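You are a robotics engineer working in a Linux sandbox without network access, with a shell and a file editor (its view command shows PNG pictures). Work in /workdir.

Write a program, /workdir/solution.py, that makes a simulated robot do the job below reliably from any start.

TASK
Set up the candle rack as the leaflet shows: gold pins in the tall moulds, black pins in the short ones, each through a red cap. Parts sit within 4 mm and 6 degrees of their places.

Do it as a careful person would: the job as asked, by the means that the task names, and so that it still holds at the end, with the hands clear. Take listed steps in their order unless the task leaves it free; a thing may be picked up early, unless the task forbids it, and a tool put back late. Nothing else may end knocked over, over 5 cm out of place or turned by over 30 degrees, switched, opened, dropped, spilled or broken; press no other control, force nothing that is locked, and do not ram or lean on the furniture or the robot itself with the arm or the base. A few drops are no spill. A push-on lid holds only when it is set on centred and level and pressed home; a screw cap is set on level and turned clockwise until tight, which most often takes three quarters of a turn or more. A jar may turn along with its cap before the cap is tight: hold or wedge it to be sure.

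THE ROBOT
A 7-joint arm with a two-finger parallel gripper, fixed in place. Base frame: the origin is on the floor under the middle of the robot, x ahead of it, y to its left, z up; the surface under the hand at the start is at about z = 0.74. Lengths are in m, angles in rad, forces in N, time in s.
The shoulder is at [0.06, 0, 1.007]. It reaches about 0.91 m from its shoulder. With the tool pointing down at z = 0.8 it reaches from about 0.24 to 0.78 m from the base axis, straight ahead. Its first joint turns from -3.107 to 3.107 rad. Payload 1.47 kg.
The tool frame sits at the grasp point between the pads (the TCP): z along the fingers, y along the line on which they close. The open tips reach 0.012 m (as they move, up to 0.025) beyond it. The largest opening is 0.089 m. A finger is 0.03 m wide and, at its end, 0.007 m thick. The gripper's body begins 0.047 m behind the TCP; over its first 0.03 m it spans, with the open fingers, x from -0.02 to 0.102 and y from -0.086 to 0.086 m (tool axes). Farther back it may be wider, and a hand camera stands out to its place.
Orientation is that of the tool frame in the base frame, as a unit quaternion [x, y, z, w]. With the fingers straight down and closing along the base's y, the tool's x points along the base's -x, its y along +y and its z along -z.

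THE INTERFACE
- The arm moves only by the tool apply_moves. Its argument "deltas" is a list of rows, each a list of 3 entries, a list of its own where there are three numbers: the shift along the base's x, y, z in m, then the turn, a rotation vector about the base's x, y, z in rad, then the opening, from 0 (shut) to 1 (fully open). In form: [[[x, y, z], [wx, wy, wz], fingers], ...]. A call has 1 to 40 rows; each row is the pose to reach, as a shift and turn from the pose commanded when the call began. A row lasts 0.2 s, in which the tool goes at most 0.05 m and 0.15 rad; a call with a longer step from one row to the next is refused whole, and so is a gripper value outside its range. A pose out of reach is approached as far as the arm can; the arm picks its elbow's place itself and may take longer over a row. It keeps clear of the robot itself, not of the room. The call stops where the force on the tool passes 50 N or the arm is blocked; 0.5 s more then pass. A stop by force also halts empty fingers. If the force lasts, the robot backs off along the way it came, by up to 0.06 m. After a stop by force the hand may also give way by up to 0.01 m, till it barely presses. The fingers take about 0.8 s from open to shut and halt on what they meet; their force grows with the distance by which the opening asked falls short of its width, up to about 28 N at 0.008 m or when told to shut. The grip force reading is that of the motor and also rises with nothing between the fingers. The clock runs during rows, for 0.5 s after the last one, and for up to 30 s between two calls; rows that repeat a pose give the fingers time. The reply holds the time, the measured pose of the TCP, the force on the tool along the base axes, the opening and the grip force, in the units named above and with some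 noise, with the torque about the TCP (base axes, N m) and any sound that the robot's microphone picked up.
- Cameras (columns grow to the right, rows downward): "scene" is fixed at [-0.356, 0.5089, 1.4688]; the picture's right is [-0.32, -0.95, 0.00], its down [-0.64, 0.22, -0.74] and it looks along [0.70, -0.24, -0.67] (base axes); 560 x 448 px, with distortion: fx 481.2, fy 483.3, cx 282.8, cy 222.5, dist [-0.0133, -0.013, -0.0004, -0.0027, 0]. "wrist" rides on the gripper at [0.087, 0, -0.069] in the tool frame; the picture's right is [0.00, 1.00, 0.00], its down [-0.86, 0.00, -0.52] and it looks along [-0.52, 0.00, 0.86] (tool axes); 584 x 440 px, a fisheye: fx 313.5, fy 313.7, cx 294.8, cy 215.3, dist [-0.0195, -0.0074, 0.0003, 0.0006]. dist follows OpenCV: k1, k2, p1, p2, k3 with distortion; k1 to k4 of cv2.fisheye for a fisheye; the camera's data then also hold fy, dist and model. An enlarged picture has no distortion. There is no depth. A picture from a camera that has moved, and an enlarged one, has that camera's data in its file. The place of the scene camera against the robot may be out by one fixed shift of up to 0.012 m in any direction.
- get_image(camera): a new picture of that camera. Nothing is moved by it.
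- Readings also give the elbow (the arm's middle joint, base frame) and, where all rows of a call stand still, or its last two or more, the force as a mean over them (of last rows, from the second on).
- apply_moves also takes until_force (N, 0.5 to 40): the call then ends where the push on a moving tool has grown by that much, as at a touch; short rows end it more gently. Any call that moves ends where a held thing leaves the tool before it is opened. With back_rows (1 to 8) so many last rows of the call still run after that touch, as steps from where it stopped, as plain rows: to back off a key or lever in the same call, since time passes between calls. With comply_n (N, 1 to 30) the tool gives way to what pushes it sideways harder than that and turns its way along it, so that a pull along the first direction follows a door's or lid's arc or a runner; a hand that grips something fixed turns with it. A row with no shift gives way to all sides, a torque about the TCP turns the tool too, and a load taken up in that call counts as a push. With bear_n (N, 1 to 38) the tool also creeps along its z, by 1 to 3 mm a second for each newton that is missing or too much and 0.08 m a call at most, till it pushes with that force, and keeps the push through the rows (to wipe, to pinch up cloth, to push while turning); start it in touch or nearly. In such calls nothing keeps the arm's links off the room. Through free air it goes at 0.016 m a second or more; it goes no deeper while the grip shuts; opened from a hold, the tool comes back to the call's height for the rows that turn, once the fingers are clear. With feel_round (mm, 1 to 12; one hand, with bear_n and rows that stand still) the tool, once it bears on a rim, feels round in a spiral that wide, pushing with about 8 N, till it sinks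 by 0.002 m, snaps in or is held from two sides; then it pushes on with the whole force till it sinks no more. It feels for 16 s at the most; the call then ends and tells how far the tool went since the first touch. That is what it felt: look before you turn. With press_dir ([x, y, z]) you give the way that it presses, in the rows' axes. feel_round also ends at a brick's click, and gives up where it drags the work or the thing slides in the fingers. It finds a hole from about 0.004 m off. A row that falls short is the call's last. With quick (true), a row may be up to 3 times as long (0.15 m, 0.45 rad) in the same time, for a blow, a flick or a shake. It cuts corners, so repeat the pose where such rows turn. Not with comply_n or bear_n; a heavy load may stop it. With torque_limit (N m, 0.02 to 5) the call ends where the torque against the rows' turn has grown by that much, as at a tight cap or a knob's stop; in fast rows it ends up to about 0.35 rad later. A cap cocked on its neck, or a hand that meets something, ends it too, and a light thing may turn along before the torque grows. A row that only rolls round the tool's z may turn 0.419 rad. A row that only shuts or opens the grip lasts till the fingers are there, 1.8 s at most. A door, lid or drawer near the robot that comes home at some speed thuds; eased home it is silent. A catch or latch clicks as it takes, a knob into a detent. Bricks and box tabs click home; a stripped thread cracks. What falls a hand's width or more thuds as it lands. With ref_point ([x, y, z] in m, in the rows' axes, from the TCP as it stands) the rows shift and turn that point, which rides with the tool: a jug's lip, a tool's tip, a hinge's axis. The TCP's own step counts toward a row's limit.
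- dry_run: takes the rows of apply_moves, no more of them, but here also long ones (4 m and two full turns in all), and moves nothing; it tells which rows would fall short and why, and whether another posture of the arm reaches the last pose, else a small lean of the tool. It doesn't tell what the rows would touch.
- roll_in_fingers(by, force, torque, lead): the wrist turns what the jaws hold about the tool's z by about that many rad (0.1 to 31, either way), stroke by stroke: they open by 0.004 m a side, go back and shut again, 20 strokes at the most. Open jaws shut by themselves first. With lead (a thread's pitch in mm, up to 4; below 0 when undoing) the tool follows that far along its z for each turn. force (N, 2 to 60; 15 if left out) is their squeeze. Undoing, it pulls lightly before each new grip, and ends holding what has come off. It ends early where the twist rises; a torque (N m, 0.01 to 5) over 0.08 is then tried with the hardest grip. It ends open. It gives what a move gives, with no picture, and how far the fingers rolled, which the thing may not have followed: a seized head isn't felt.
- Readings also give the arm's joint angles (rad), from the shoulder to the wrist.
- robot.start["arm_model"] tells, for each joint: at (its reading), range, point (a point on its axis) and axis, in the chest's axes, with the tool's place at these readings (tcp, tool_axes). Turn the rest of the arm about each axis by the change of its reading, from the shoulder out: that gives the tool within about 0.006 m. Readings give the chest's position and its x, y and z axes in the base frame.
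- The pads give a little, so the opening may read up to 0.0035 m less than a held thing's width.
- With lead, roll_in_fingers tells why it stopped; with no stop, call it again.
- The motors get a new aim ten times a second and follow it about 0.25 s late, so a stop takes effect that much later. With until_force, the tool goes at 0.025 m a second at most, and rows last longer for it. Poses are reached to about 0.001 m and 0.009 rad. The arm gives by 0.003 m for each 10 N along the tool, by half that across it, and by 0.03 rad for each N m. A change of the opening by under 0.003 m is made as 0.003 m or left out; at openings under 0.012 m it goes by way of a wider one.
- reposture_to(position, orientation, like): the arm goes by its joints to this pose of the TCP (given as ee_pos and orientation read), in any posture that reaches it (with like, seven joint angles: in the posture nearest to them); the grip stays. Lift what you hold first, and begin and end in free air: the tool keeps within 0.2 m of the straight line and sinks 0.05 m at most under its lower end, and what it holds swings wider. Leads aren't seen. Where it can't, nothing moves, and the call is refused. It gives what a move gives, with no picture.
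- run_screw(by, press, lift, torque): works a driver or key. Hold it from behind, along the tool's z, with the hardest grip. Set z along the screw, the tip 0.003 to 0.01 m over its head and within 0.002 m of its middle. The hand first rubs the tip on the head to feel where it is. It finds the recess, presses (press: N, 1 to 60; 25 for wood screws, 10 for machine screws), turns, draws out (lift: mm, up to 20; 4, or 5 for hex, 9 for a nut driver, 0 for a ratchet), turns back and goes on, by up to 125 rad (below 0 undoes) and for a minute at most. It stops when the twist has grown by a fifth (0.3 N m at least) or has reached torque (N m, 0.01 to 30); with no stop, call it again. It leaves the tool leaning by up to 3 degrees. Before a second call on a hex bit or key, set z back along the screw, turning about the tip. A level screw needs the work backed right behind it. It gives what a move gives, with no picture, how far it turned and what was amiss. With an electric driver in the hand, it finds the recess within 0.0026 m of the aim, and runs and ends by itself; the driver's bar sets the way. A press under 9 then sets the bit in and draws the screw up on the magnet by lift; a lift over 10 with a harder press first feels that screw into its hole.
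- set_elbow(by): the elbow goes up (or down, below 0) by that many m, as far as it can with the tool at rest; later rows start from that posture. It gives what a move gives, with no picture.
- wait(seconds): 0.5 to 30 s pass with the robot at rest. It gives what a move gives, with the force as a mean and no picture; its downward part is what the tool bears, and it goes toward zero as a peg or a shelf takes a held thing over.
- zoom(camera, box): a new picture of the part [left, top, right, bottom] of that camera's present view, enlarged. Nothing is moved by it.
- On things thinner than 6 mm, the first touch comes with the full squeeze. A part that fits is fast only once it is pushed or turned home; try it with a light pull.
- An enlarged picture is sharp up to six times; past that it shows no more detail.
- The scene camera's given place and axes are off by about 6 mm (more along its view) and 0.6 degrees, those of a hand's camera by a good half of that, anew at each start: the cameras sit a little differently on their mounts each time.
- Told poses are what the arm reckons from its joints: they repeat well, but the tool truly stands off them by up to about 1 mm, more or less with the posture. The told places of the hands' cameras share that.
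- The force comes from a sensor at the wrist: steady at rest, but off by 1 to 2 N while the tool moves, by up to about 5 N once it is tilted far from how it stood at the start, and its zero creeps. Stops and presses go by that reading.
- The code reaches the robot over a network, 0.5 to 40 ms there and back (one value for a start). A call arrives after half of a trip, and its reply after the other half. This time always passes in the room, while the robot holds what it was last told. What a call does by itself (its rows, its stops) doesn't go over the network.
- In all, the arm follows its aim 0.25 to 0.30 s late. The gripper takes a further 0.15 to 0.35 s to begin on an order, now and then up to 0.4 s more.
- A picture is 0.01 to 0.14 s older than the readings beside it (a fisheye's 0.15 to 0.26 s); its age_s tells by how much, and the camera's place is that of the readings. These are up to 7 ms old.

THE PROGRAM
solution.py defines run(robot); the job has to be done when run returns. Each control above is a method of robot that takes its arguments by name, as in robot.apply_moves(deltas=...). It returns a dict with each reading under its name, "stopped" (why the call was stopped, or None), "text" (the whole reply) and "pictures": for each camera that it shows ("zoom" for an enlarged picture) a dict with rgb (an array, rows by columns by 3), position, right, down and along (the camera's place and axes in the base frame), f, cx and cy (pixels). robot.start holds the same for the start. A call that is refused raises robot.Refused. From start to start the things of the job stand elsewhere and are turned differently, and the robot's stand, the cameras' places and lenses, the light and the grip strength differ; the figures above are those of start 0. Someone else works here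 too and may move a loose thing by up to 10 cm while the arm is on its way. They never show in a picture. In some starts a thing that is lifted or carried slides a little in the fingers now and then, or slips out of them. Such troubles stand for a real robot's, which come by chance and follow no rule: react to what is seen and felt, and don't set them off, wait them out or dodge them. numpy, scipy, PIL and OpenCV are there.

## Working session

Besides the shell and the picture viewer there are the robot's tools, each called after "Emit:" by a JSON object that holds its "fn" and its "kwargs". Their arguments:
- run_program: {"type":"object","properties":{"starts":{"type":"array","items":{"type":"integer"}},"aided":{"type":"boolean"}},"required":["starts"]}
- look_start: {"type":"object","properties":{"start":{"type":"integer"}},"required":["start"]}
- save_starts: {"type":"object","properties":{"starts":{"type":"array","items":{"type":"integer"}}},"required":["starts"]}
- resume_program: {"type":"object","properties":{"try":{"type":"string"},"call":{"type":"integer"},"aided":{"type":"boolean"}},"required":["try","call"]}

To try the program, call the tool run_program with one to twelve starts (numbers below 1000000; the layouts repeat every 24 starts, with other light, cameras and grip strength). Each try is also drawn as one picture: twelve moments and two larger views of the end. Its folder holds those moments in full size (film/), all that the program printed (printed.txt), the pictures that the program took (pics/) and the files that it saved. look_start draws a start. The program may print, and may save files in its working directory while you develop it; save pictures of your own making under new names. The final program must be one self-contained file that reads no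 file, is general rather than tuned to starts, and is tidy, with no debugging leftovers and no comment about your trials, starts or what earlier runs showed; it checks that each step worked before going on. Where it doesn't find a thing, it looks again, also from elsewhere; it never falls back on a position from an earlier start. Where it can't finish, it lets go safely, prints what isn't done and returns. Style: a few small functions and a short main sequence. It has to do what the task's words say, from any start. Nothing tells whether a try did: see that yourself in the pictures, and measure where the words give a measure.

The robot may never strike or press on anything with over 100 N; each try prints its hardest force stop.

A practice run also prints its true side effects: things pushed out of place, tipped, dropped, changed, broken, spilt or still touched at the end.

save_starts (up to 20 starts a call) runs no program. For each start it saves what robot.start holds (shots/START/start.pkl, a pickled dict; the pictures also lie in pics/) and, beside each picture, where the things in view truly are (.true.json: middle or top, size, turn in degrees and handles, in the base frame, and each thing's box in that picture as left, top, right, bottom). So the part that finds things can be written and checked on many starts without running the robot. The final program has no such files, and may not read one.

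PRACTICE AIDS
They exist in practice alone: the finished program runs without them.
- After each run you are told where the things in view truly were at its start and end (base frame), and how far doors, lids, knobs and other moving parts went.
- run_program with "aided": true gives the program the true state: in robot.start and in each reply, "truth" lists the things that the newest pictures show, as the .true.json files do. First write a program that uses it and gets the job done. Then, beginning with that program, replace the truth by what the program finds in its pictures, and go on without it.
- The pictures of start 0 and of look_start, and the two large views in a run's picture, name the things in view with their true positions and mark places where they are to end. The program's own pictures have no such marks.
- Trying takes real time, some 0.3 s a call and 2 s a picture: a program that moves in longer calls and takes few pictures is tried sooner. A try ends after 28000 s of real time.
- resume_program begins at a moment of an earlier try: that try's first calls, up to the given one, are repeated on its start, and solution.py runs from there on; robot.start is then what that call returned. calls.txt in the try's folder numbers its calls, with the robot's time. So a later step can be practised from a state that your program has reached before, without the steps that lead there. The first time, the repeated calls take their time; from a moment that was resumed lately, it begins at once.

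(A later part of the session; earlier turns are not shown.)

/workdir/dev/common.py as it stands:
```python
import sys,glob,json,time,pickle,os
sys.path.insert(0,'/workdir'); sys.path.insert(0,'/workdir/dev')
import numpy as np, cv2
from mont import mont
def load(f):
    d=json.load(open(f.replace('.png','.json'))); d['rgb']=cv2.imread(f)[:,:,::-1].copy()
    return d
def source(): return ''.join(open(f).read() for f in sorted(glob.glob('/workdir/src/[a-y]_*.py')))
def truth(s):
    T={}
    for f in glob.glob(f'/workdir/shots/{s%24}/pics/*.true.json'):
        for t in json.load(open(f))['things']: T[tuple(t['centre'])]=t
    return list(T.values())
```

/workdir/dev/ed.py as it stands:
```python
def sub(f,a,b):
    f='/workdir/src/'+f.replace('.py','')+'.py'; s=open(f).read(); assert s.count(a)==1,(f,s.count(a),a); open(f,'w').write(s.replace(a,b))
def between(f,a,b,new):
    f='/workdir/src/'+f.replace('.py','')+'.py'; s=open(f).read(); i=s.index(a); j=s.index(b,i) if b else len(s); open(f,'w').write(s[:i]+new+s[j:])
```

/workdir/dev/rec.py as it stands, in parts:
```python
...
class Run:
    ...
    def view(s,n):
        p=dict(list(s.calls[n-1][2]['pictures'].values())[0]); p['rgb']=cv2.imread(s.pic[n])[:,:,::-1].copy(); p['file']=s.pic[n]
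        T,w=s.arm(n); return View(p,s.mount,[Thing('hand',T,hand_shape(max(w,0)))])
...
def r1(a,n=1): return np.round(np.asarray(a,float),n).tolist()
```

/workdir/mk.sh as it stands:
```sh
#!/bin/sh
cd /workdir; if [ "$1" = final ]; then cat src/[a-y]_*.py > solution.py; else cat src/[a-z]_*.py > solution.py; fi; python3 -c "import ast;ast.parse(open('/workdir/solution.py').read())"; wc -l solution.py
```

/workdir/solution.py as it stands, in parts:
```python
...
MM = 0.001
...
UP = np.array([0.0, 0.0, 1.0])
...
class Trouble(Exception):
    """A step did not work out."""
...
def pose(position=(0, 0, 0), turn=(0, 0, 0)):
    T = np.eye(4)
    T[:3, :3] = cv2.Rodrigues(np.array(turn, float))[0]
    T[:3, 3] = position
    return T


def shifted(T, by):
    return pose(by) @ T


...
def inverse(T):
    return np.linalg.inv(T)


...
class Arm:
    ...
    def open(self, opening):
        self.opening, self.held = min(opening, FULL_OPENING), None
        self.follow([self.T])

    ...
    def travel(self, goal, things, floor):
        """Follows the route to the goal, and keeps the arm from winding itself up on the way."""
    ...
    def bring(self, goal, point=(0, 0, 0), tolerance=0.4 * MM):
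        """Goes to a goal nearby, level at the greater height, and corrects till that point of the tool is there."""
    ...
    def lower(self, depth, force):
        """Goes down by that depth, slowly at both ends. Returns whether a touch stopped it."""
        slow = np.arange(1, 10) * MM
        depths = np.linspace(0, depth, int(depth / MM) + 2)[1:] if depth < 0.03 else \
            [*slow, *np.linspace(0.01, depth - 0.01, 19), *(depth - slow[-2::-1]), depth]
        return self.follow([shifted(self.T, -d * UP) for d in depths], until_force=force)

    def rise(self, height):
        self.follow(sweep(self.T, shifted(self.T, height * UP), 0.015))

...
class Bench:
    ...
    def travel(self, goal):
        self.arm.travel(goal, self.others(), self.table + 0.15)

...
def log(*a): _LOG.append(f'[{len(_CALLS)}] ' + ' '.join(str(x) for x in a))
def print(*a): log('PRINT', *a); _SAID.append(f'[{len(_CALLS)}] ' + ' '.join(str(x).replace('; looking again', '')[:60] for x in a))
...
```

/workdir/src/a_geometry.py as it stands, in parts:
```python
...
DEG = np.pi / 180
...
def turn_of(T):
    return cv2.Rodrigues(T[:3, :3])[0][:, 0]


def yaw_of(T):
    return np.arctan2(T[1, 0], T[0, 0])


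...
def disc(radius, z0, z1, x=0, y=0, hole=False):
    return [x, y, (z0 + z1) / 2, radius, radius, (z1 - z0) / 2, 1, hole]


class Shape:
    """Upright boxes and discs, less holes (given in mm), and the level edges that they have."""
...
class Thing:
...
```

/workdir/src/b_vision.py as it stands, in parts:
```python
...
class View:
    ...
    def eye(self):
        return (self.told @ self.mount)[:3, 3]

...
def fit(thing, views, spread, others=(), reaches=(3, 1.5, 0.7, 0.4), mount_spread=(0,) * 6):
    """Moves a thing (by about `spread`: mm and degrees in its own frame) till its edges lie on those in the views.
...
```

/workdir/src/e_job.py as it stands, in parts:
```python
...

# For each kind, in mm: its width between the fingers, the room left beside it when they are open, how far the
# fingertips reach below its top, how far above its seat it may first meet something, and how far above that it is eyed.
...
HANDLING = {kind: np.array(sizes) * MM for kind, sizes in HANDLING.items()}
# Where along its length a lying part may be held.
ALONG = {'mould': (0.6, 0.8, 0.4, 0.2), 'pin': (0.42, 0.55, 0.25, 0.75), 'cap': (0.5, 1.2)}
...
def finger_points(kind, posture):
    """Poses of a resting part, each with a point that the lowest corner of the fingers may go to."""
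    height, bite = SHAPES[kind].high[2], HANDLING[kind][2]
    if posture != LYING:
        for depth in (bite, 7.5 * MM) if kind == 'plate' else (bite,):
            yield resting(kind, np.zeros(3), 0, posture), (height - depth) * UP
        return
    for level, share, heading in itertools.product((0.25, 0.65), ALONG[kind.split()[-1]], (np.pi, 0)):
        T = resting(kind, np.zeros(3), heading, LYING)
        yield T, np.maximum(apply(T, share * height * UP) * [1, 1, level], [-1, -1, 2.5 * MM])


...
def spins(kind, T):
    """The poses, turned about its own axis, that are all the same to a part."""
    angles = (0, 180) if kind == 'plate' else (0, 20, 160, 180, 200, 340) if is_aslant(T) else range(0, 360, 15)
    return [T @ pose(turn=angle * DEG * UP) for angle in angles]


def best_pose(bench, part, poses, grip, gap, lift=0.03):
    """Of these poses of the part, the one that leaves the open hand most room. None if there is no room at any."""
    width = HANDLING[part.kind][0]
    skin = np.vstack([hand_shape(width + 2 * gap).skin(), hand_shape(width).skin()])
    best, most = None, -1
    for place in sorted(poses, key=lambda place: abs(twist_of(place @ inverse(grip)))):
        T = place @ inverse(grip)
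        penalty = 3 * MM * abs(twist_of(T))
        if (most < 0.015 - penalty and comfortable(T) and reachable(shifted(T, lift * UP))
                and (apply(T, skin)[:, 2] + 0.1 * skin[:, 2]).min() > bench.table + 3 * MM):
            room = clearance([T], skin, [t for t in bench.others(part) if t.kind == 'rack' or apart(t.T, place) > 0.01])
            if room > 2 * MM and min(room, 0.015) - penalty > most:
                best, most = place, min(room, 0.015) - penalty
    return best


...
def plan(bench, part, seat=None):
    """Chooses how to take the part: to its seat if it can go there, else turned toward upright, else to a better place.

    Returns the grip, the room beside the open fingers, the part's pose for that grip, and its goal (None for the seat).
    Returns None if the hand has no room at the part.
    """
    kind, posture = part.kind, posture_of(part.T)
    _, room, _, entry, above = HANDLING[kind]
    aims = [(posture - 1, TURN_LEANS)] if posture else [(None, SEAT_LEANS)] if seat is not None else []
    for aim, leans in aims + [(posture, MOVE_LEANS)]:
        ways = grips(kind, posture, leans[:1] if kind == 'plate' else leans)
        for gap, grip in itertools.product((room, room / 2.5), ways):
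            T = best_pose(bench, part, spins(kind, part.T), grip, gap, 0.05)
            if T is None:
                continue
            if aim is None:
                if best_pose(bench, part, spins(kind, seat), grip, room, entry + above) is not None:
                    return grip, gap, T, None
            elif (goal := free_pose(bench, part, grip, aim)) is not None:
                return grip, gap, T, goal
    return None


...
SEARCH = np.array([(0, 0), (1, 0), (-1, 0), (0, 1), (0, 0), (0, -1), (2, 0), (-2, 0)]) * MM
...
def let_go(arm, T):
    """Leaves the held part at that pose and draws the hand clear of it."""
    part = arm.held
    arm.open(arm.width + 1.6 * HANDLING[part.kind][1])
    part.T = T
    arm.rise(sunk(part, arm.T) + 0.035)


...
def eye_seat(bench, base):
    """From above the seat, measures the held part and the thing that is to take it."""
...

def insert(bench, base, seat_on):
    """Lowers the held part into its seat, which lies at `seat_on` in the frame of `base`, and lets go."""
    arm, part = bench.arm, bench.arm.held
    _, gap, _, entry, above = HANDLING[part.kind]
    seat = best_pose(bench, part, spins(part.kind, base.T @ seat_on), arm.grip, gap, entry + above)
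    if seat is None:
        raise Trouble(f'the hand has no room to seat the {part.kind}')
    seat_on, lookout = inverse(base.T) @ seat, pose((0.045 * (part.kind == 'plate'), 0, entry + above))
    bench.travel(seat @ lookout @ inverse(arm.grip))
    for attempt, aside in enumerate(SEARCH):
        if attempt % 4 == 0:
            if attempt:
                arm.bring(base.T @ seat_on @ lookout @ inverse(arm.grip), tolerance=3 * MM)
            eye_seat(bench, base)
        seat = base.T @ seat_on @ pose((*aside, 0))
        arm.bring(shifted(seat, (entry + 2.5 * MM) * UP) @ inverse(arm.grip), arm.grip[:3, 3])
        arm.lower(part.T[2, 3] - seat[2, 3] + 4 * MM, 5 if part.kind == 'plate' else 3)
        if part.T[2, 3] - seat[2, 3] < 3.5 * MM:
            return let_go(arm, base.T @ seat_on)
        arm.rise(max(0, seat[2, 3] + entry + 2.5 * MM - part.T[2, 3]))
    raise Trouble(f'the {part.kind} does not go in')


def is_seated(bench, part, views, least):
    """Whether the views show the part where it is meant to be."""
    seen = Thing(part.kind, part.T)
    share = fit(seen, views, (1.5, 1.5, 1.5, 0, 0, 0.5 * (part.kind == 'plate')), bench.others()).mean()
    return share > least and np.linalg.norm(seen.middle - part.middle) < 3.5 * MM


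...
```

```bash
cd /workdir/dev; python3 - <<'E'
from ed import *
between('e_job','# For each kind, in mm: its width','# Where along its length','''class Handling:
    """How a kind is handled; the sizes are given in mm."""

    def __init__(self, width, gap, bite, entry, lookout, slack):
        self.width = width * MM      # between the fingers
        self.gap = gap * MM          # left beside it when they are open
        self.bite = bite * MM        # how far the fingertips reach below its top
        self.entry = entry * MM      # how far above its seat it may first meet something
        self.lookout = lookout * MM  # how far above its seat it is held to be eyed
        self.slack = slack * MM      # how far short it may seem to stop when it is home


HANDLING = {
    'plate': Handling(37, 10, 20, 17, 89, 3.5),
    'tall mould': Handling(44, 7, 32, 39, 54, 7),
    'short mould': Handling(44, 7, 28, 39, 54, 7),
    'gold pin': Handling(4, 13, 19, 106, 118, 12),
    'black pin': Handling(4, 13, 19, 68, 80, 12),
    'cap': Handling(52, 7, 10.5, 32, 77, 4),
}
''')
f='/workdir/src/e_job.py'; s=open(f).read()
for k,n in (('[0]','.width'),('[1]','.gap'),('[2]','.bite')):
    for key in ('HANDLING[kind]','HANDLING[part.kind]'): s=s.replace(key+k,key+n)
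open(f,'w').write(s)
sub('e_job','''    _, room, _, entry, above = HANDLING[kind]
''','''    room, lookout = HANDLING[kind].gap, HANDLING[kind].lookout
''')
sub('e_job','grip, room, entry + above) is not None','grip, room, lookout) is not None')
between('e_job','def insert(bench','def is_seated','''def insert(bench, base, seat_on):
    """Lowers the held part into its seat, which lies at `seat_on` in the frame of `base`, and lets go."""
    arm, part = bench.arm, bench.arm.held
    sizes, is_plate = HANDLING[part.kind], part.kind == 'plate'
    seat = best_pose(bench, part, spins(part.kind, base.T @ seat_on), arm.grip, sizes.gap, sizes.lookout)
    if seat is None:
        raise Trouble(f'the hand has no room to seat the {part.kind}')
    seat_on, lookout = inverse(base.T) @ seat, pose((0.045 * is_plate, 0, sizes.lookout))
    bench.travel(seat @ lookout @ inverse(arm.grip))
    for attempt, aside in enumerate(SEARCH):
        if attempt % 4 == 0:
            if attempt:
                arm.bring(base.T @ seat_on @ lookout @ inverse(arm.grip), tolerance=3 * MM)
            eye_seat(bench, base)
        seat = base.T @ seat_on @ pose((*aside, 0))
        over = shifted(seat, (sizes.entry + 2.5 * MM) * UP)
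        arm.bring(over @ inverse(arm.grip), arm.grip[:3, 3])
        arm.lower(part.T[2, 3] - seat[2, 3] + 4 * MM, 5 if is_plate else 3)
        if part.T[2, 3] - seat[2, 3] < sizes.slack:
            return let_go(arm, base.T @ seat_on)
        arm.rise(max(0, over[2, 3] - part.T[2, 3]))
    raise Trouble(f'the {part.kind} does not go in')


''')
E
cd ..; ./mk.sh final; awk 'length>120{print FILENAME": "FNR}' solution.py; python3 -m pyflakes solution.py 2>&1 | head; python3 - <<'E'
import re,glob,collections
# how far short of the seat the parts seemed to stop, in the plain runs
rows=collections.defaultdict(list)
for f in glob.glob('/workdir/runs/0[23]*/log.txt'):
    L=open(f).read().split('\n'); kind=None; ins=False
    for l in L:
        m=re.search(r'PICK (.*?) at',l)
        if m: kind=m[1]; ins=False
        if 'fit eye_seat' in l: ins=True
        if 'is_seated' in l or 'PRINT' in l: ins=False
        m=re.search(r'lower ([\d.]+) (hit|free) moved \[.*?, .*?, (-?[\d.]+)\]',l)
        if m and ins: rows[kind].append(round(float(m[1])+float(m[3])-4,1))
import numpy as np
for k,v in rows.items():
    v=np.array(v); print(k,len(v),np.percentile(v,[0,1,50,95]),sorted(v[v>2].tolist()))
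E
```

```text
1308 solution.py
python3.13: No module named pyflakes
black pin 160 [-0.7   -0.241  0.5    1.305] [2.1, 2.2, 2.5, 3.2]
plate 66 [0.3   0.365 1.1   1.6  ] [2.3]
tall mould 205 [-0.9  -0.7   0.1  36.16] [3.1, 35.6, 36.0, 36.0, 36.0, 36.2, 36.2, 36.3, 36.6, 37.0, 37.2, 37.2, 37.7, 38.8, 39.0, 39.0]
short mould 276 [-0.5  -0.4   0.35 37.6 ] [35.9, 36.1, 36.1, 36.1, 36.2, 36.2, 36.2, 36.3, 36.3, 36.3, 36.4, 36.4, 36.4, 36.5, 36.5, 36.5, 36.5, 36.5, 36.5, 36.5, 36.5, 36.6, 36.6, 36.6, 36.6, 36.6, 36.6, 36.6, 36.6, 36.7, 36.7, 36.7, 36.7, 36.7, 36.8, 36.9, 36.9, 36.9, 36.9, 36.9, 36.9, 36.9, 36.9, 36.9, 36.9, 36.9, 37.0, 37.0, 37.0, 37.0, 37.0, 37.0, 37.0, 37.0, 37.1, 37.1, 37.1, 37.1, 37.1, 37.1, 37.1, 37.1, 37.2, 37.2, 37.2, 37.2, 37.2, 37.2, 37.2, 37.2, 37.2, 37.3, 37.3, 37.3, 37.3, 37.4, 37.4, 37.4, 37.5, 37.5, 37.5, 37.5, 37.6, 37.6, 37.6, 37.6, 37.7, 37.7, 37.7, 37.8, 37.8, 37.9, 38.0, 38.0, 38.0, 38.0, 38.1, 38.4]
gold pin 175 [-1.2  -0.2   0.5   3.33] [2.1, 2.3, 3.3, 3.4, 3.7, 3.7, 3.7, 3.8, 4.0, 6.9, 7.1, 7.3]
cap 285 [-3.9   -0.616  0.1    0.7  ] []
```

```bash
cd /workdir; python3 - <<'E'
import re,glob,collections
rows=collections.defaultdict(collections.Counter); per=collections.defaultdict(list)
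for f in sorted(glob.glob('/workdir/runs/02[679]*/log.txt')+glob.glob('/workdir/runs/03[12]*/log.txt')):
    L=open(f).read().split('\n'); kind=None; n=None
    for l in L:
        m=re.search(r'PICK (.*?) at',l)
        if m: kind=m[1]; n=None
        if 'fit eye_seat' in l and n is None: n=0
        if 'lower' in l and n is not None: n+=1
        if ('is_seated' in l or 'PRINT' in l) and n is not None:
            rows[kind][n]+=1
            if 'mould' in kind: per[f.split('/')[3]].append(kind[0]+str(n))
            n=None
for k,v in rows.items(): print(k,sorted(v.items()))
for k,v in per.items():
    if any(x[1]!='1' for x in v): print(k,*v)
E
```

```text
plate [(1, 46)]
tall mould [(1, 131), (2, 1), (3, 3), (5, 1)]
short mould [(1, 93), (2, 3), (3, 35)]
gold pin [(1, 129), (8, 1)]
black pin [(1, 129)]
cap [(1, 256)]
026_start72 t1 t1 t1 s3 s1 s2
026_start73 t1 t1 t1 s1 s1 s3
026_start75 t1 t1 t1 s3 s1
026_start77 t1 t1 t1 s3 s3 s1
026_start79 t1 t1 t1 s3 s3 s1
026_start82 t1 t1 t2 s1 s1 s1
027_start101 t1 t1 t1 s3 s1 s1
027_start102 t1 t1 t1 s3 s1 s1
027_start104 t1 t1 t3 s1 s1 s1
027_start106 t1 t1 t1 s1 s1 s3
027_start107 t3 t1 t1 s3 s1 s1
027_start96 t1 t1 t1 s2 s3 s1
027_start98 t1 t1 t1 s3 s3 s1
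027_start99 t1 t1 t1 s1 s1 s3
029_start19 t1 t1 t1 s3 s1 s1
029_start22 t1 t1 t1 s3 s3 s1
031_start12 t3 t1 t1 s1 s3 s1
031_start13 t1 t1 t1 s3 s1 s1
031_start14 t1 t1 t1 s1 s1 s3
031_start16 t1 t1 t1 s3 s1 s1
031_start17 t1 t5 t1 s1 s1 s3
032_start108 t1 t1 t1 s1 s3 s1
032_start109 t1 t1 t1 s1 s3 s3
032_start110 t1 t1 t1 s2 s1 s3
032_start113 t1 t1 t1 s1 s3 s1
032_start114 t1 t1 t1 s1 s1 s3
032_start115 t1 t1 t1 s1 s1 s3
032_start117 t1 t1 t1 s3 s1 s1
032_start118 t1 t1 t1 s3 s1 s3
032_start119 t1 t1 t1 s1 s3 s3
```

```bash
cd /workdir/dev; cat > t34.py <<'E'
from rec import *
import re,collections
def model(h,c): return Shape(disc(22,c,h),disc(19,4,h-1.2,hole=True),disc(20,0,0)) if c else Shape(disc(22,0,h),disc(19,4,h-1.2,hole=True))
res=collections.defaultdict(list)
for d in sorted(glob.glob('/workdir/runs/032*/log.txt')):
    name=d.split('/')[3]; R=Run(name); held=None
    for l in open(d):
        m=re.match(r'\[(\d+)\]\s+fit L_eye_part (\w+ mould) q.* at (\[.*?\]) (rival|$)',l)
        if m: eye=m
        m=re.match(r'\[(\d+)\]\s+held',l)
        if m: held=int(m[1])
        m=re.match(r'\[(\d+)\]\s+fit measure_grip (\w+ mould)',l)
        if m and held:
            h=110 if m[2][0]=='t' else 72; n=int(m[1]); v=R.view(n); Tp,_=R.arm(held); Tn,_=R.arm(n); held=None
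            ve=R.view(int(eye[1]))
            for c in (0,1.5,2.5,3.5,4.5):
                t=Thing(m[2],pose(np.array(eval(eye[3]))*MM-h/2*MM*UP,yaw_of(Tp)*UP),model(h,c)); T0=t.T.copy()
                qe=fit(t,[ve],(3,3,.5,0,0,0)).mean(); de=(inverse(T0)@t.T)[:3,3]/MM
                g=inverse(Tp)@t.T; g[1,3]=0; t.T=Tn@g; T0=t.T.copy()
                q=fit(t,[v],(2,1,0,.5,1.5,0)).mean(); D=inverse(T0)@t.T
                res[m[2],c].append((qe,de[0],de[2],q,D[0,3]/MM,turn_of(D)[1]/DEG))
for k in sorted(res): a=np.array(res[k]); print(k,len(a),'median',r1(np.median(a,0),2),'mad',r1(np.median(abs(a-np.median(a,0)),0),2))
E
OMP_NUM_THREADS=1 python3 t34.py
```

```text
('short mould', 0) 36 median [0.91, -0.0, -0.02, 0.79, -0.75, 0.68] mad [0.01, 0.03, 0.03, 0.05, 0.3, 0.12]
('short mould', 1.5) 36 median [0.92, -0.0, -0.01, 0.83, -0.18, 0.33] mad [0.02, 0.04, 0.04, 0.07, 0.23, 0.11]
('short mould', 2.5) 36 median [0.94, 0.02, 0.01, 0.78, 0.29, -0.27] mad [0.02, 0.04, 0.04, 0.07, 0.27, 0.21]
('short mould', 3.5) 36 median [0.93, 0.07, 0.07, 0.73, 0.85, -0.51] mad [0.02, 0.02, 0.03, 0.05, 0.33, 0.14]
('short mould', 4.5) 36 median [0.83, 0.08, 0.08, 0.7, 1.33, -0.95] mad [0.02, 0.02, 0.04, 0.03, 0.27, 0.11]
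('tall mould', 0) 36 median [0.89, -0.0, -0.01, 0.77, -0.71, 0.39] mad [0.02, 0.03, 0.03, 0.05, 0.26, 0.12]
('tall mould', 1.5) 36 median [0.89, -0.04, -0.03, 0.76, -0.21, 0.16] mad [0.02, 0.04, 0.05, 0.03, 0.31, 0.17]
('tall mould', 2.5) 36 median [0.91, -0.02, -0.03, 0.75, -0.02, -0.08] mad [0.02, 0.04, 0.04, 0.04, 0.32, 0.2]
('tall mould', 3.5) 36 median [0.9, 0.02, 0.01, 0.74, 0.18, -0.23] mad [0.02, 0.04, 0.04, 0.04, 0.34, 0.17]
('tall mould', 4.5) 36 median [0.89, 0.03, 0.02, 0.68, 0.71, -0.5] mad [0.01, 0.05, 0.04, 0.04, 0.36, 0.13]
```

```bash
cd /workdir; ls; cat mk.sh; wc -l src/*; grep -n "SHAPES" -A12 src/a_geometry.py | head -60
```

```text
dev
lay.py
lg.sh
m.png
m2.png
m3.png
mk.sh
mont.py
old
pics
probelib.py
runs
shots
solution.py
src
start0
sum.sh
#!/bin/sh
cd /workdir; if [ "$1" = final ]; then cat src/[a-y]_*.py > solution.py; else cat src/[a-z]_*.py > solution.py; fi; python3 -c "import ast;ast.parse(open('/workdir/solution.py').read())"; wc -l solution.py
  206 src/a_geometry.py
  304 src/b_vision.py
  216 src/c_arm.py
  189 src/d_bench.py
  393 src/e_job.py
   92 src/z_debug.py
 1400 total
143:        self.kind, self.T, self.shape = kind, T, shape or SHAPES[kind]
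144-        self.family = kind.split()[-1]
145-
146-    @property
147-    def middle(self):
148-        return apply(self.T, (self.shape.low + self.shape.high) / 2)
149-
150-    @property
151-    def top(self):
152-        return apply(self.T, self.shape.points)[:, 2].max()
153-
154-    @property
155-    def bottom(self):
--
185:SHAPES = {
186-    'rack': Shape(box(-128, 128, -72, 72, 4, 24), box(106, 128, -72, 72, 24, 54), box(-128, -106, -72, 72, 24, 54),
187-                  disc(3, 54, 71, x=117), disc(3, 54, 71, x=-117)),
188-    'plate': Shape(box(-128, 128, -70, 70, 0, 9), *(disc(23, 0, 9, x, y, hole=True) for x, y in HOLES),
189-                   *(disc(4.6, 0, 9, x, hole=True) for x in (117, -117))),
190-    'tall mould': Shape(disc(22, 0, 110), disc(19, 4, 108.8, hole=True)),
191-    'short mould': Shape(disc(22, 0, 72), disc(19, 4, 70.8, hole=True)),
192-    'gold pin': Shape(disc(18, 0, 3), disc(2, 3, 130)),
193-    'black pin': Shape(disc(18, 0, 3), disc(2, 3, 92)),
194-    'cap': Shape(disc(26, 0, 13), disc(19, 9, 13, hole=True), disc(23, 0, 7, hole=True)),
195-    'trestle': Shape(box(-44, -30, -60, 60, -14, 0), box(30, 44, -60, 60, -14, 0), box(-59, 59, -6, 6, -14, 0)),
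196-    'leaflet': Shape(box(-212, 212, 0, 200, 0, 9), *(box(-225, 225, z / 2, 200, z, z + 9) for z in range(9, 300, 9))),
197-    'patch': Shape(disc(90, 0, 40)),
--
203:    shape = SHAPES[kind]
204-    droop = np.arctan2(shape.high[0] - 2 * MM, shape.high[2]) if 'pin' in kind and posture == LYING else 0
205-    T = pose(place, heading * UP) @ pose(turn=(0, posture * 90 * DEG + droop, 0)) @ pose(-shape.high[2] / 2 * UP)
206-    return shifted(T, (place[2] - apply(T, shape.points)[:, 2].min()) * UP)
```

```bash
cd /workdir; cat src/e_job.py
```

```text
# ---------------------------------------------------------------- choosing a hold

class Handling:
    """How a kind is handled; the sizes are given in mm."""

    def __init__(self, width, gap, bite, entry, lookout, slack):
        self.width = width * MM      # between the fingers
        self.gap = gap * MM          # left beside it when they are open
        self.bite = bite * MM        # how far the fingertips reach below its top
        self.entry = entry * MM      # how far above its seat it may first meet something
        self.lookout = lookout * MM  # how far above its seat it is held to be eyed
        self.slack = slack * MM      # how far short it may seem to stop when it is home


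HANDLING = {
    'plate': Handling(37, 10, 20, 17, 89, 3.5),
    'tall mould': Handling(44, 7, 32, 39, 54, 7),
    'short mould': Handling(44, 7, 28, 39, 54, 7),
    'gold pin': Handling(4, 13, 19, 106, 118, 12),
    'black pin': Handling(4, 13, 19, 68, 80, 12),
    'cap': Handling(52, 7, 10.5, 32, 77, 4),
}
# Where along its length a lying part may be held.
ALONG = {'mould': (0.6, 0.8, 0.4, 0.2), 'pin': (0.42, 0.55, 0.25, 0.75), 'cap': (0.5, 1.2)}
# Leans of the hand (degrees) at which a part is taken: to be seated, to be turned up, and only to be moved.
SEAT_LEANS, TURN_LEANS, MOVE_LEANS = (0, 8, 15), (48, 55, 60, 40, -30), (0, 15, -15, 24, 32, -30, 40, 48, -45, 58)


def finger_points(kind, posture):
    """Poses of a resting part, each with a point that the lowest corner of the fingers may go to."""
    height, bite = SHAPES[kind].high[2], HANDLING[kind].bite
    if posture != LYING:
        for depth in (bite, 7.5 * MM) if kind == 'plate' else (bite,):
            yield resting(kind, np.zeros(3), 0, posture), (height - depth) * UP
        return
    for level, share, heading in itertools.product((0.25, 0.65), ALONG[kind.split()[-1]], (np.pi, 0)):
        T = resting(kind, np.zeros(3), heading, LYING)
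        yield T, np.maximum(apply(T, share * height * UP) * [1, 1, level], [-1, -1, 2.5 * MM])


def grips(kind, posture, leans):
    """Ways to hold a part that rests like that, each as the part's pose in the tool frame."""
    width = HANDLING[kind].width
    for lean, (T, corner) in itertools.product(np.array(leans) * DEG, finger_points(kind, posture)):
        sine = np.sin(lean)
        edge = corner + 0.015 * abs(sine) * (1 - abs(sine)) * UP
        grip = inverse(pose(edge, (0, -lean, 0)) @ FINGERS_DOWN @ pose((0.015 * sine, 0, -fingertip(width)))) @ T
        if kind == 'plate' or hand_shape(width + 6 * MM).distance(apply(grip, SHAPES[kind].points)).min() > 2 * MM:
            yield grip


def spins(kind, T):
    """The poses, turned about its own axis, that are all the same to a part."""
    angles = (0, 180) if kind == 'plate' else (0, 20, 160, 180, 200, 340) if is_aslant(T) else range(0, 360, 15)
    return [T @ pose(turn=angle * DEG * UP) for angle in angles]


def best_pose(bench, part, poses, grip, gap, lift=0.03):
    """Of these poses of the part, the one that leaves the open hand most room. None if there is no room at any."""
    width = HANDLING[part.kind].width
    skin = np.vstack([hand_shape(width + 2 * gap).skin(), hand_shape(width).skin()])
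    best, most = None, -1
    for place in sorted(poses, key=lambda place: abs(twist_of(place @ inverse(grip)))):
        T = place @ inverse(grip)
        penalty = 3 * MM * abs(twist_of(T))
        if (most < 0.015 - penalty and comfortable(T) and reachable(shifted(T, lift * UP))
                and (apply(T, skin)[:, 2] + 0.1 * skin[:, 2]).min() > bench.table + 3 * MM):
            room = clearance([T], skin, [t for t in bench.others(part) if t.kind == 'rack' or apart(t.T, place) > 0.01])
            if room > 2 * MM and min(room, 0.015) - penalty > most:
                best, most = place, min(room, 0.015) - penalty
    return best


def free_pose(bench, part, grip, posture):
    """A pose in which the part can be put down with that grip, and taken up again better. None if there is none."""
    kind, gap = part.kind, HANDLING[part.kind].gap
    if kind == 'plate':
        return best_pose(bench, part, spins(kind, bench.fixed[0].T), grip, gap)
    for place in bench.free_spots(part):
        headings = bearing(place) + np.arange(120, 241, 30) * DEG if posture == LYING else [0]
        poses = [resting(kind, place, heading, posture) for heading in headings]
        T = best_pose(bench, part, [T for rest in poses for T in spins(kind, rest)], grip, gap)
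        if T is not None and Thing(kind, T).room(bench.others(part)) > 0.015:
            again = next(grips(kind, posture, TURN_LEANS if posture else SEAT_LEANS))
            if best_pose(bench, part, spins(kind, T), again, gap) is not None:
                return T
    return None


def plan(bench, part, seat=None):
    """Chooses how to take the part: to its seat if it can go there, else turned toward upright, else to a better place.

    Returns the grip, the room beside the open fingers, the part's pose for that grip, and its goal (None for the seat).
    Returns None if the hand has no room at the part.
    """
    kind, posture = part.kind, posture_of(part.T)
    room, lookout = HANDLING[kind].gap, HANDLING[kind].lookout
    aims = [(posture - 1, TURN_LEANS)] if posture else [(None, SEAT_LEANS)] if seat is not None else []
    for aim, leans in aims + [(posture, MOVE_LEANS)]:
        ways = grips(kind, posture, leans[:1] if kind == 'plate' else leans)
        for gap, grip in itertools.product((room, room / 2.5), ways):
            T = best_pose(bench, part, spins(kind, part.T), grip, gap, 0.05)
            if T is None:
                continue
            if aim is None:
                if best_pose(bench, part, spins(kind, seat), grip, room, lookout) is not None:
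                    return grip, gap, T, None
            elif (goal := free_pose(bench, part, grip, aim)) is not None:
                return grip, gap, T, goal
    return None


def plan_roll(bench, part):
    """A pose with the shut fingertips on top of the part, and the stroke that rolls it toward more room."""
    others, skin = bench.others(part), apply(part.T, part.shape.skin(3 * MM))
    top = skin[skin[:, 2] > part.top - 2 * MM].mean(0)

    def promise(way):
        rooms = [Thing(part.kind, shifted(part.T, d * way)).room(others) for d in (0.015, 0.03, 0.045, 0.06)]
        return np.mean(rooms) - 0.1 * abs(radius_of(top + 0.04 * way) - 0.5)

    way = max((unit(T[:3, 1] * [1, 1, 0]) for T in spins(part.kind, part.T)), key=promise)
    for lean, side in itertools.product((0, 20, 35, -20, -35), (way, -way)):
        T = pose(top, np.arctan2(side[1], side[0]) * UP) @ pose(turn=(0, -lean * DEG, 0)) @ FINGERS_DOWN
        normal = -T[:3, 2]
        T = shifted(T, part.shape.high[0] * (normal - UP) + fingertip(0) * normal)
        stroke = 0.016 * np.cross(np.cross(UP, way), normal + UP)
        if comfortable(T) and clearance([T, shifted(T, stroke)], hand_shape(0).skin(), others) > MM:
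            return T, stroke
    raise Trouble(f'the hand has no room at the {part.kind}')


# ---------------------------------------------------------------- picking and placing

# Shifts from the measured seat at which a part is tried in turn.
SEARCH = np.array([(0, 0), (1, 0), (-1, 0), (0, 1), (0, 0), (0, -1), (2, 0), (-2, 0)]) * MM


def sunk(part, T):
    """How far the fingers reach below the part's top with the tool at T."""
    tip = fingertip(HANDLING[part.kind].width)
    return part.top - apply(T, [(0.015, 0, tip), (-0.015, 0, tip)])[:, 2].min()


def eye_part(bench, part, may_flip=False):
    """Measures a loose part from just above. Returns whether it is the way up that it was taken to be."""
    views, others, posture = [bench.arm.look(part)], bench.others(part), posture_of(part.T)
    spread, turns = (3, 3, 0.5, 0, 0, 0), [0]
    if part.kind == 'plate':
        spread = (3, 3, 0.5, 0.3, 0.3, 1)
    elif is_aslant(part.T):
        spread, turns = (0.5, 3, 3, 3, 1, 0), range(-12, 13, 4)
    poses = [pose(part.middle, turn * DEG * UP) @ pose(-part.middle) @ part.T for turn in turns]
    guesses = [Thing(part.kind, part.T), *seek(part.kind, views, poses, np.eye(3)[:2], 0.012, others)[:3]]
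    if may_flip and not is_aslant(part.T) and part.family in ('mould', 'cap'):
        guesses += [guess.turned_over() for guess in guesses]
    share, found = likeliest(guesses, views, spread, others)
    if share < 0.42:
        raise Trouble(f'the {part.kind} is not where it was')
    part.T = found.T
    return posture_of(part.T) == posture


def hover(bench, part, seat, height):
    """Brings the open hand over the part, with the TCP at least that high. Returns the grip and the goal planned."""
    hold = plan(bench, part, seat)
    if hold is None:
        raise Trouble(f'the hand has no room at the {part.kind}')
    grip, gap, part.T, goal = hold
    T = part.T @ inverse(grip)
    bench.arm.opening = HANDLING[part.kind].width + 2 * gap
    bench.travel(shifted(T, max(sunk(part, T) + 0.02, bench.table + height - T[2, 3]) * UP))
    return grip, goal


def pick(bench, part, seat=None):
    """Looks at the part and takes it. Returns where to put it down first, or None if it can go to its seat."""
    arm, width = bench.arm, HANDLING[part.kind].width
    hover(bench, part, seat, 0.185)
    bench.notice(arm.look())
    for may_flip in (True, True, False):
        grip, goal = hover(bench, part, seat, 0)
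        if eye_part(bench, part, may_flip):
            break
    T = part.T @ inverse(grip)
    arm.bring(shifted(T, (sunk(part, T) + 4 * MM) * UP), tolerance=0.8 * MM)
    if arm.lower(arm.T[2, 3] - T[2, 3], 4):
        if arm.T[2, 3] - T[2, 3] > 4 * MM:
            raise Trouble(f'a finger met something at the {part.kind}')
        arm.rise(2.5 * MM)
    arm.shut(width - 12 * MM)  # empty fingers that shut all the way would reach down to the table
    if not max(width - 4.5 * MM, MM) < arm.width < width + 3 * MM:
        raise Trouble(f'the fingers did not get the {part.kind}')
    arm.held, arm.grip, arm.opening = part, inverse(arm.T) @ part.T, 0.0
    arm.grip[1, 3] = 0
    bench.loose.remove(part)
    return goal


def measure_grip(arm, view):
    """Finds how the part really lies in the fingers: it may have slid or swung."""
    part, axes = arm.held, arm.T[:3, [0, 2]].T
    spread = np.array([2, 1, 2, 0.5, 1.5, part.kind == 'plate'])
    share, found = likeliest(seek(part.kind, [view], [part.T], axes, 0.015), [view], spread)
    unslid = fit(part, [view], spread * [1, 1, 0, 1, 1, 1]).mean()
    if max(share, unslid) < 0.45:
        pads, views = arm.T @ pose((0, 0, 0.01)), [view, arm.look()]
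        swung = [pads @ pose(turn=(0, a * DEG, 0)) @ inverse(pads) @ part.T for a in range(-24, 25, 3)]
        share, found = likeliest(seek(part.kind, views, swung, axes, 0.02), views, spread)
    if max(share, unslid) < 0.38:
        raise Trouble(f'the {part.kind} is not seen in the fingers')
    if share > unslid + 0.05 or np.linalg.norm(found.middle - part.middle) > 3 * MM and share > unslid - 0.05:
        part.T = found.T
    arm.grip = inverse(arm.T) @ part.T


def let_go(arm, T):
    """Leaves the held part at that pose and draws the hand clear of it."""
    part = arm.held
    arm.open(arm.width + 1.6 * HANDLING[part.kind].gap)
    part.T = T
    arm.rise(sunk(part, arm.T) + 0.035)


def set_down(bench, goal):
    """Puts the held part on the table at that pose."""
    arm, part = bench.arm, bench.arm.held
    bench.travel(shifted(goal, 0.02 * UP) @ inverse(arm.grip))
    arm.lower(0.033, 3)
    let_go(arm, goal)
    bench.loose.append(part)


def make_room(bench, part):
    """Moves away a loose part that hems this one in, or else rolls this one a little way with the fingertips."""
    arm = bench.arm
    for neighbour in sorted(bench.loose, key=lambda t: part.room([t])):
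        if neighbour is not part and part.room([neighbour]) < 0.03 and plan(bench, neighbour):
            return set_down(bench, pick(bench, neighbour))
    arm.shut()
    bench.travel(shifted(plan_roll(bench, part)[0], 0.04 * UP))
    eye_part(bench, part)
    T, stroke = plan_roll(bench, part)
    bench.travel(shifted(T, 0.01 * UP))
    if arm.lower(0.017, 2):
        pressed = shifted(arm.T, -3 * MM * UP)
        arm.follow([pressed, *sweep(pressed, shifted(pressed, stroke), 4 * MM)])
        part.T = shifted(part.T, stroke * [0.4, 0.4, 0])
    arm.rise(0.045)
    eye_part(bench, part)


def eye_seat(bench, base):
    """From above the seat, measures the held part and the thing that is to take it."""
    arm, part = bench.arm, bench.arm.held
    views = [arm.look()]
    if part.kind != 'plate':
        views.append(arm.look(part) if base.kind == 'plate' else arm.look(part, base))
    measure_grip(arm, views[-1])
    seen, whole = Thing(base.kind, base.T), base.kind in ('rack', 'plate')
    if fit(seen, views, (2, 2, 0.5, 0, 0, 0.7 * whole), bench.others(base) + [part]).mean() < 0.35:
        raise Trouble(f'the {base.kind} is not where it was')
    if whole:
        bench.shift_rack(seen.T @ inverse(base.T))
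    base.T = seen.T


def insert(bench, base, seat_on):
    """Lowers the held part into its seat, which lies at `seat_on` in the frame of `base`, and lets go."""
    arm, part = bench.arm, bench.arm.held
    sizes, is_plate = HANDLING[part.kind], part.kind == 'plate'
    seat = best_pose(bench, part, spins(part.kind, base.T @ seat_on), arm.grip, sizes.gap, sizes.lookout)
    if seat is None:
        raise Trouble(f'the hand has no room to seat the {part.kind}')
    seat_on, lookout = inverse(base.T) @ seat, pose((0.045 * is_plate, 0, sizes.lookout))
    bench.travel(seat @ lookout @ inverse(arm.grip))
    for attempt, aside in enumerate(SEARCH):
        if attempt % 4 == 0:
            if attempt:
                arm.bring(base.T @ seat_on @ lookout @ inverse(arm.grip), tolerance=3 * MM)
            eye_seat(bench, base)
        seat = base.T @ seat_on @ pose((*aside, 0))
        over = shifted(seat, (sizes.entry + 2.5 * MM) * UP)
        arm.bring(over @ inverse(arm.grip), arm.grip[:3, 3])
        arm.lower(part.T[2, 3] - seat[2, 3] + 4 * MM, 5 if is_plate else 3)
        if part.T[2, 3] - seat[2, 3] < sizes.slack:
            return let_go(arm, base.T @ seat_on)
        arm.rise(max(0, over[2, 3] - part.T[2, 3]))
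    raise Trouble(f'the {part.kind} does not go in')


def is_seated(bench, part, views, least):
    """Whether the views show the part where it is meant to be."""
    seen = Thing(part.kind, part.T)
    share = fit(seen, views, (1.5, 1.5, 1.5, 0, 0, 0.5 * (part.kind == 'plate')), bench.others()).mean()
    return share > least and np.linalg.norm(seen.middle - part.middle) < 3.5 * MM


def clear_hand(bench):
    """Puts down what the hand holds, or else frees the fingers, and draws back."""
    arm, part = bench.arm, bench.arm.held
    for posture in range(3) if part else ():
        if (goal := free_pose(bench, part, arm.grip, posture)) is not None:
            return set_down(bench, goal)
    if part:
        arm.lower(arm.T[2, 3] - bench.table, 3)
    arm.open(arm.width + 0.012)
    arm.rise(0.05)


def advance(bench, kind, base, seat_on):
    """Does the next thing that brings a part of that kind nearer to its seat. Returns the part once it sits there."""
    parts, seat = [t for t in bench.loose if t.kind == kind], base.T @ seat_on
    if not parts:
        raise Trouble(f'no {kind} is to be seen')
    parts.sort(key=lambda t: (t.bottom < bench.table + 0.018, posture_of(t.T) + radius_of(t.middle)))
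    part = next((t for t in parts if plan(bench, t, seat)), None)
    if part is None:
        return make_room(bench, parts[0])
    goal = pick(bench, part, seat)
    if goal is not None:
        return set_down(bench, goal)
    insert(bench, base, seat_on)
    if not is_seated(bench, part, [bench.arm.look(part)], 0.35):
        raise Trouble(f'the {kind} is not in its seat')
    return part


def recover(bench, kind, base, seat_on):
    """Frees the hand and looks at everything anew. Returns the part if it has gone into its seat after all."""
    clear_hand(bench)
    part = Thing(kind, base.T @ seat_on)
    if apart(bench.arm.T, part.T) < 0.07 and is_seated(bench, part, bench.circle(part), 0.5):
        return part
    return bench.survey()


def install(bench, kind, base, seat_on):
    """Puts one part of that kind into its seat, which lies at `seat_on` in the frame of `base`."""
    step, mishaps = advance, 0
    for _ in range(40):
        try:
            part = step(bench, kind, base, seat_on)
            if part:
                bench.built.append(part)
                return part
            if all(t.kind != kind for t in bench.loose):
                break
            step = advance
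        except Trouble as trouble:
            print(trouble)
            step, mishaps = recover, mishaps + 1
            if mishaps > 8:
                break
    raise Trouble(f'a {kind} could not be put in')


def assemble(bench):
    """The leaflet's steps: the plate, tall moulds behind and short ones in front, their pins, their caps."""
    rack = bench.built[0]
    plate = install(bench, 'plate', rack, pose(54 * MM * UP))
    holes = inverse(plate.T) @ facing(plate.T, yaw_of(rack.T))
    moulds = [install(bench, 'tall mould' if y > 0 else 'short mould', plate, holes @ pose(np.array([x, y, -30]) * MM))
              for x, y in HOLES]
    for mould in moulds:
        install(bench, 'gold pin' if mould.kind == 'tall mould' else 'black pin', mould, pose(4 * MM * UP))
    for mould in moulds:
        install(bench, 'cap', mould, pose((mould.shape.high[2] - 9 * MM) * UP))


def give_up(bench, trouble):
    """Tells what is not done, and lets go safely."""
    left = {kind: count - sum(t.kind == kind for t in bench.built) for kind, count in COUNTS.items()}
    print(f'Stopped: {trouble}.')
    print('Not in place:', ', '.join(f'{n} x {kind}' for kind, n in left.items() if n) or 'nothing')
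    for _ in range(3):
        with contextlib.suppress(Trouble):
            return clear_hand(bench)


def run(robot):
    bench = Bench(Arm(robot))
    try:
        bench.arm.unfold()
        views = bench.calibrate()
        bench.find_rack(views)
        bench.survey(views)
        assemble(bench)
        bench.arm.rise(0.1)
    except Trouble as trouble:
        give_up(bench, trouble)
```

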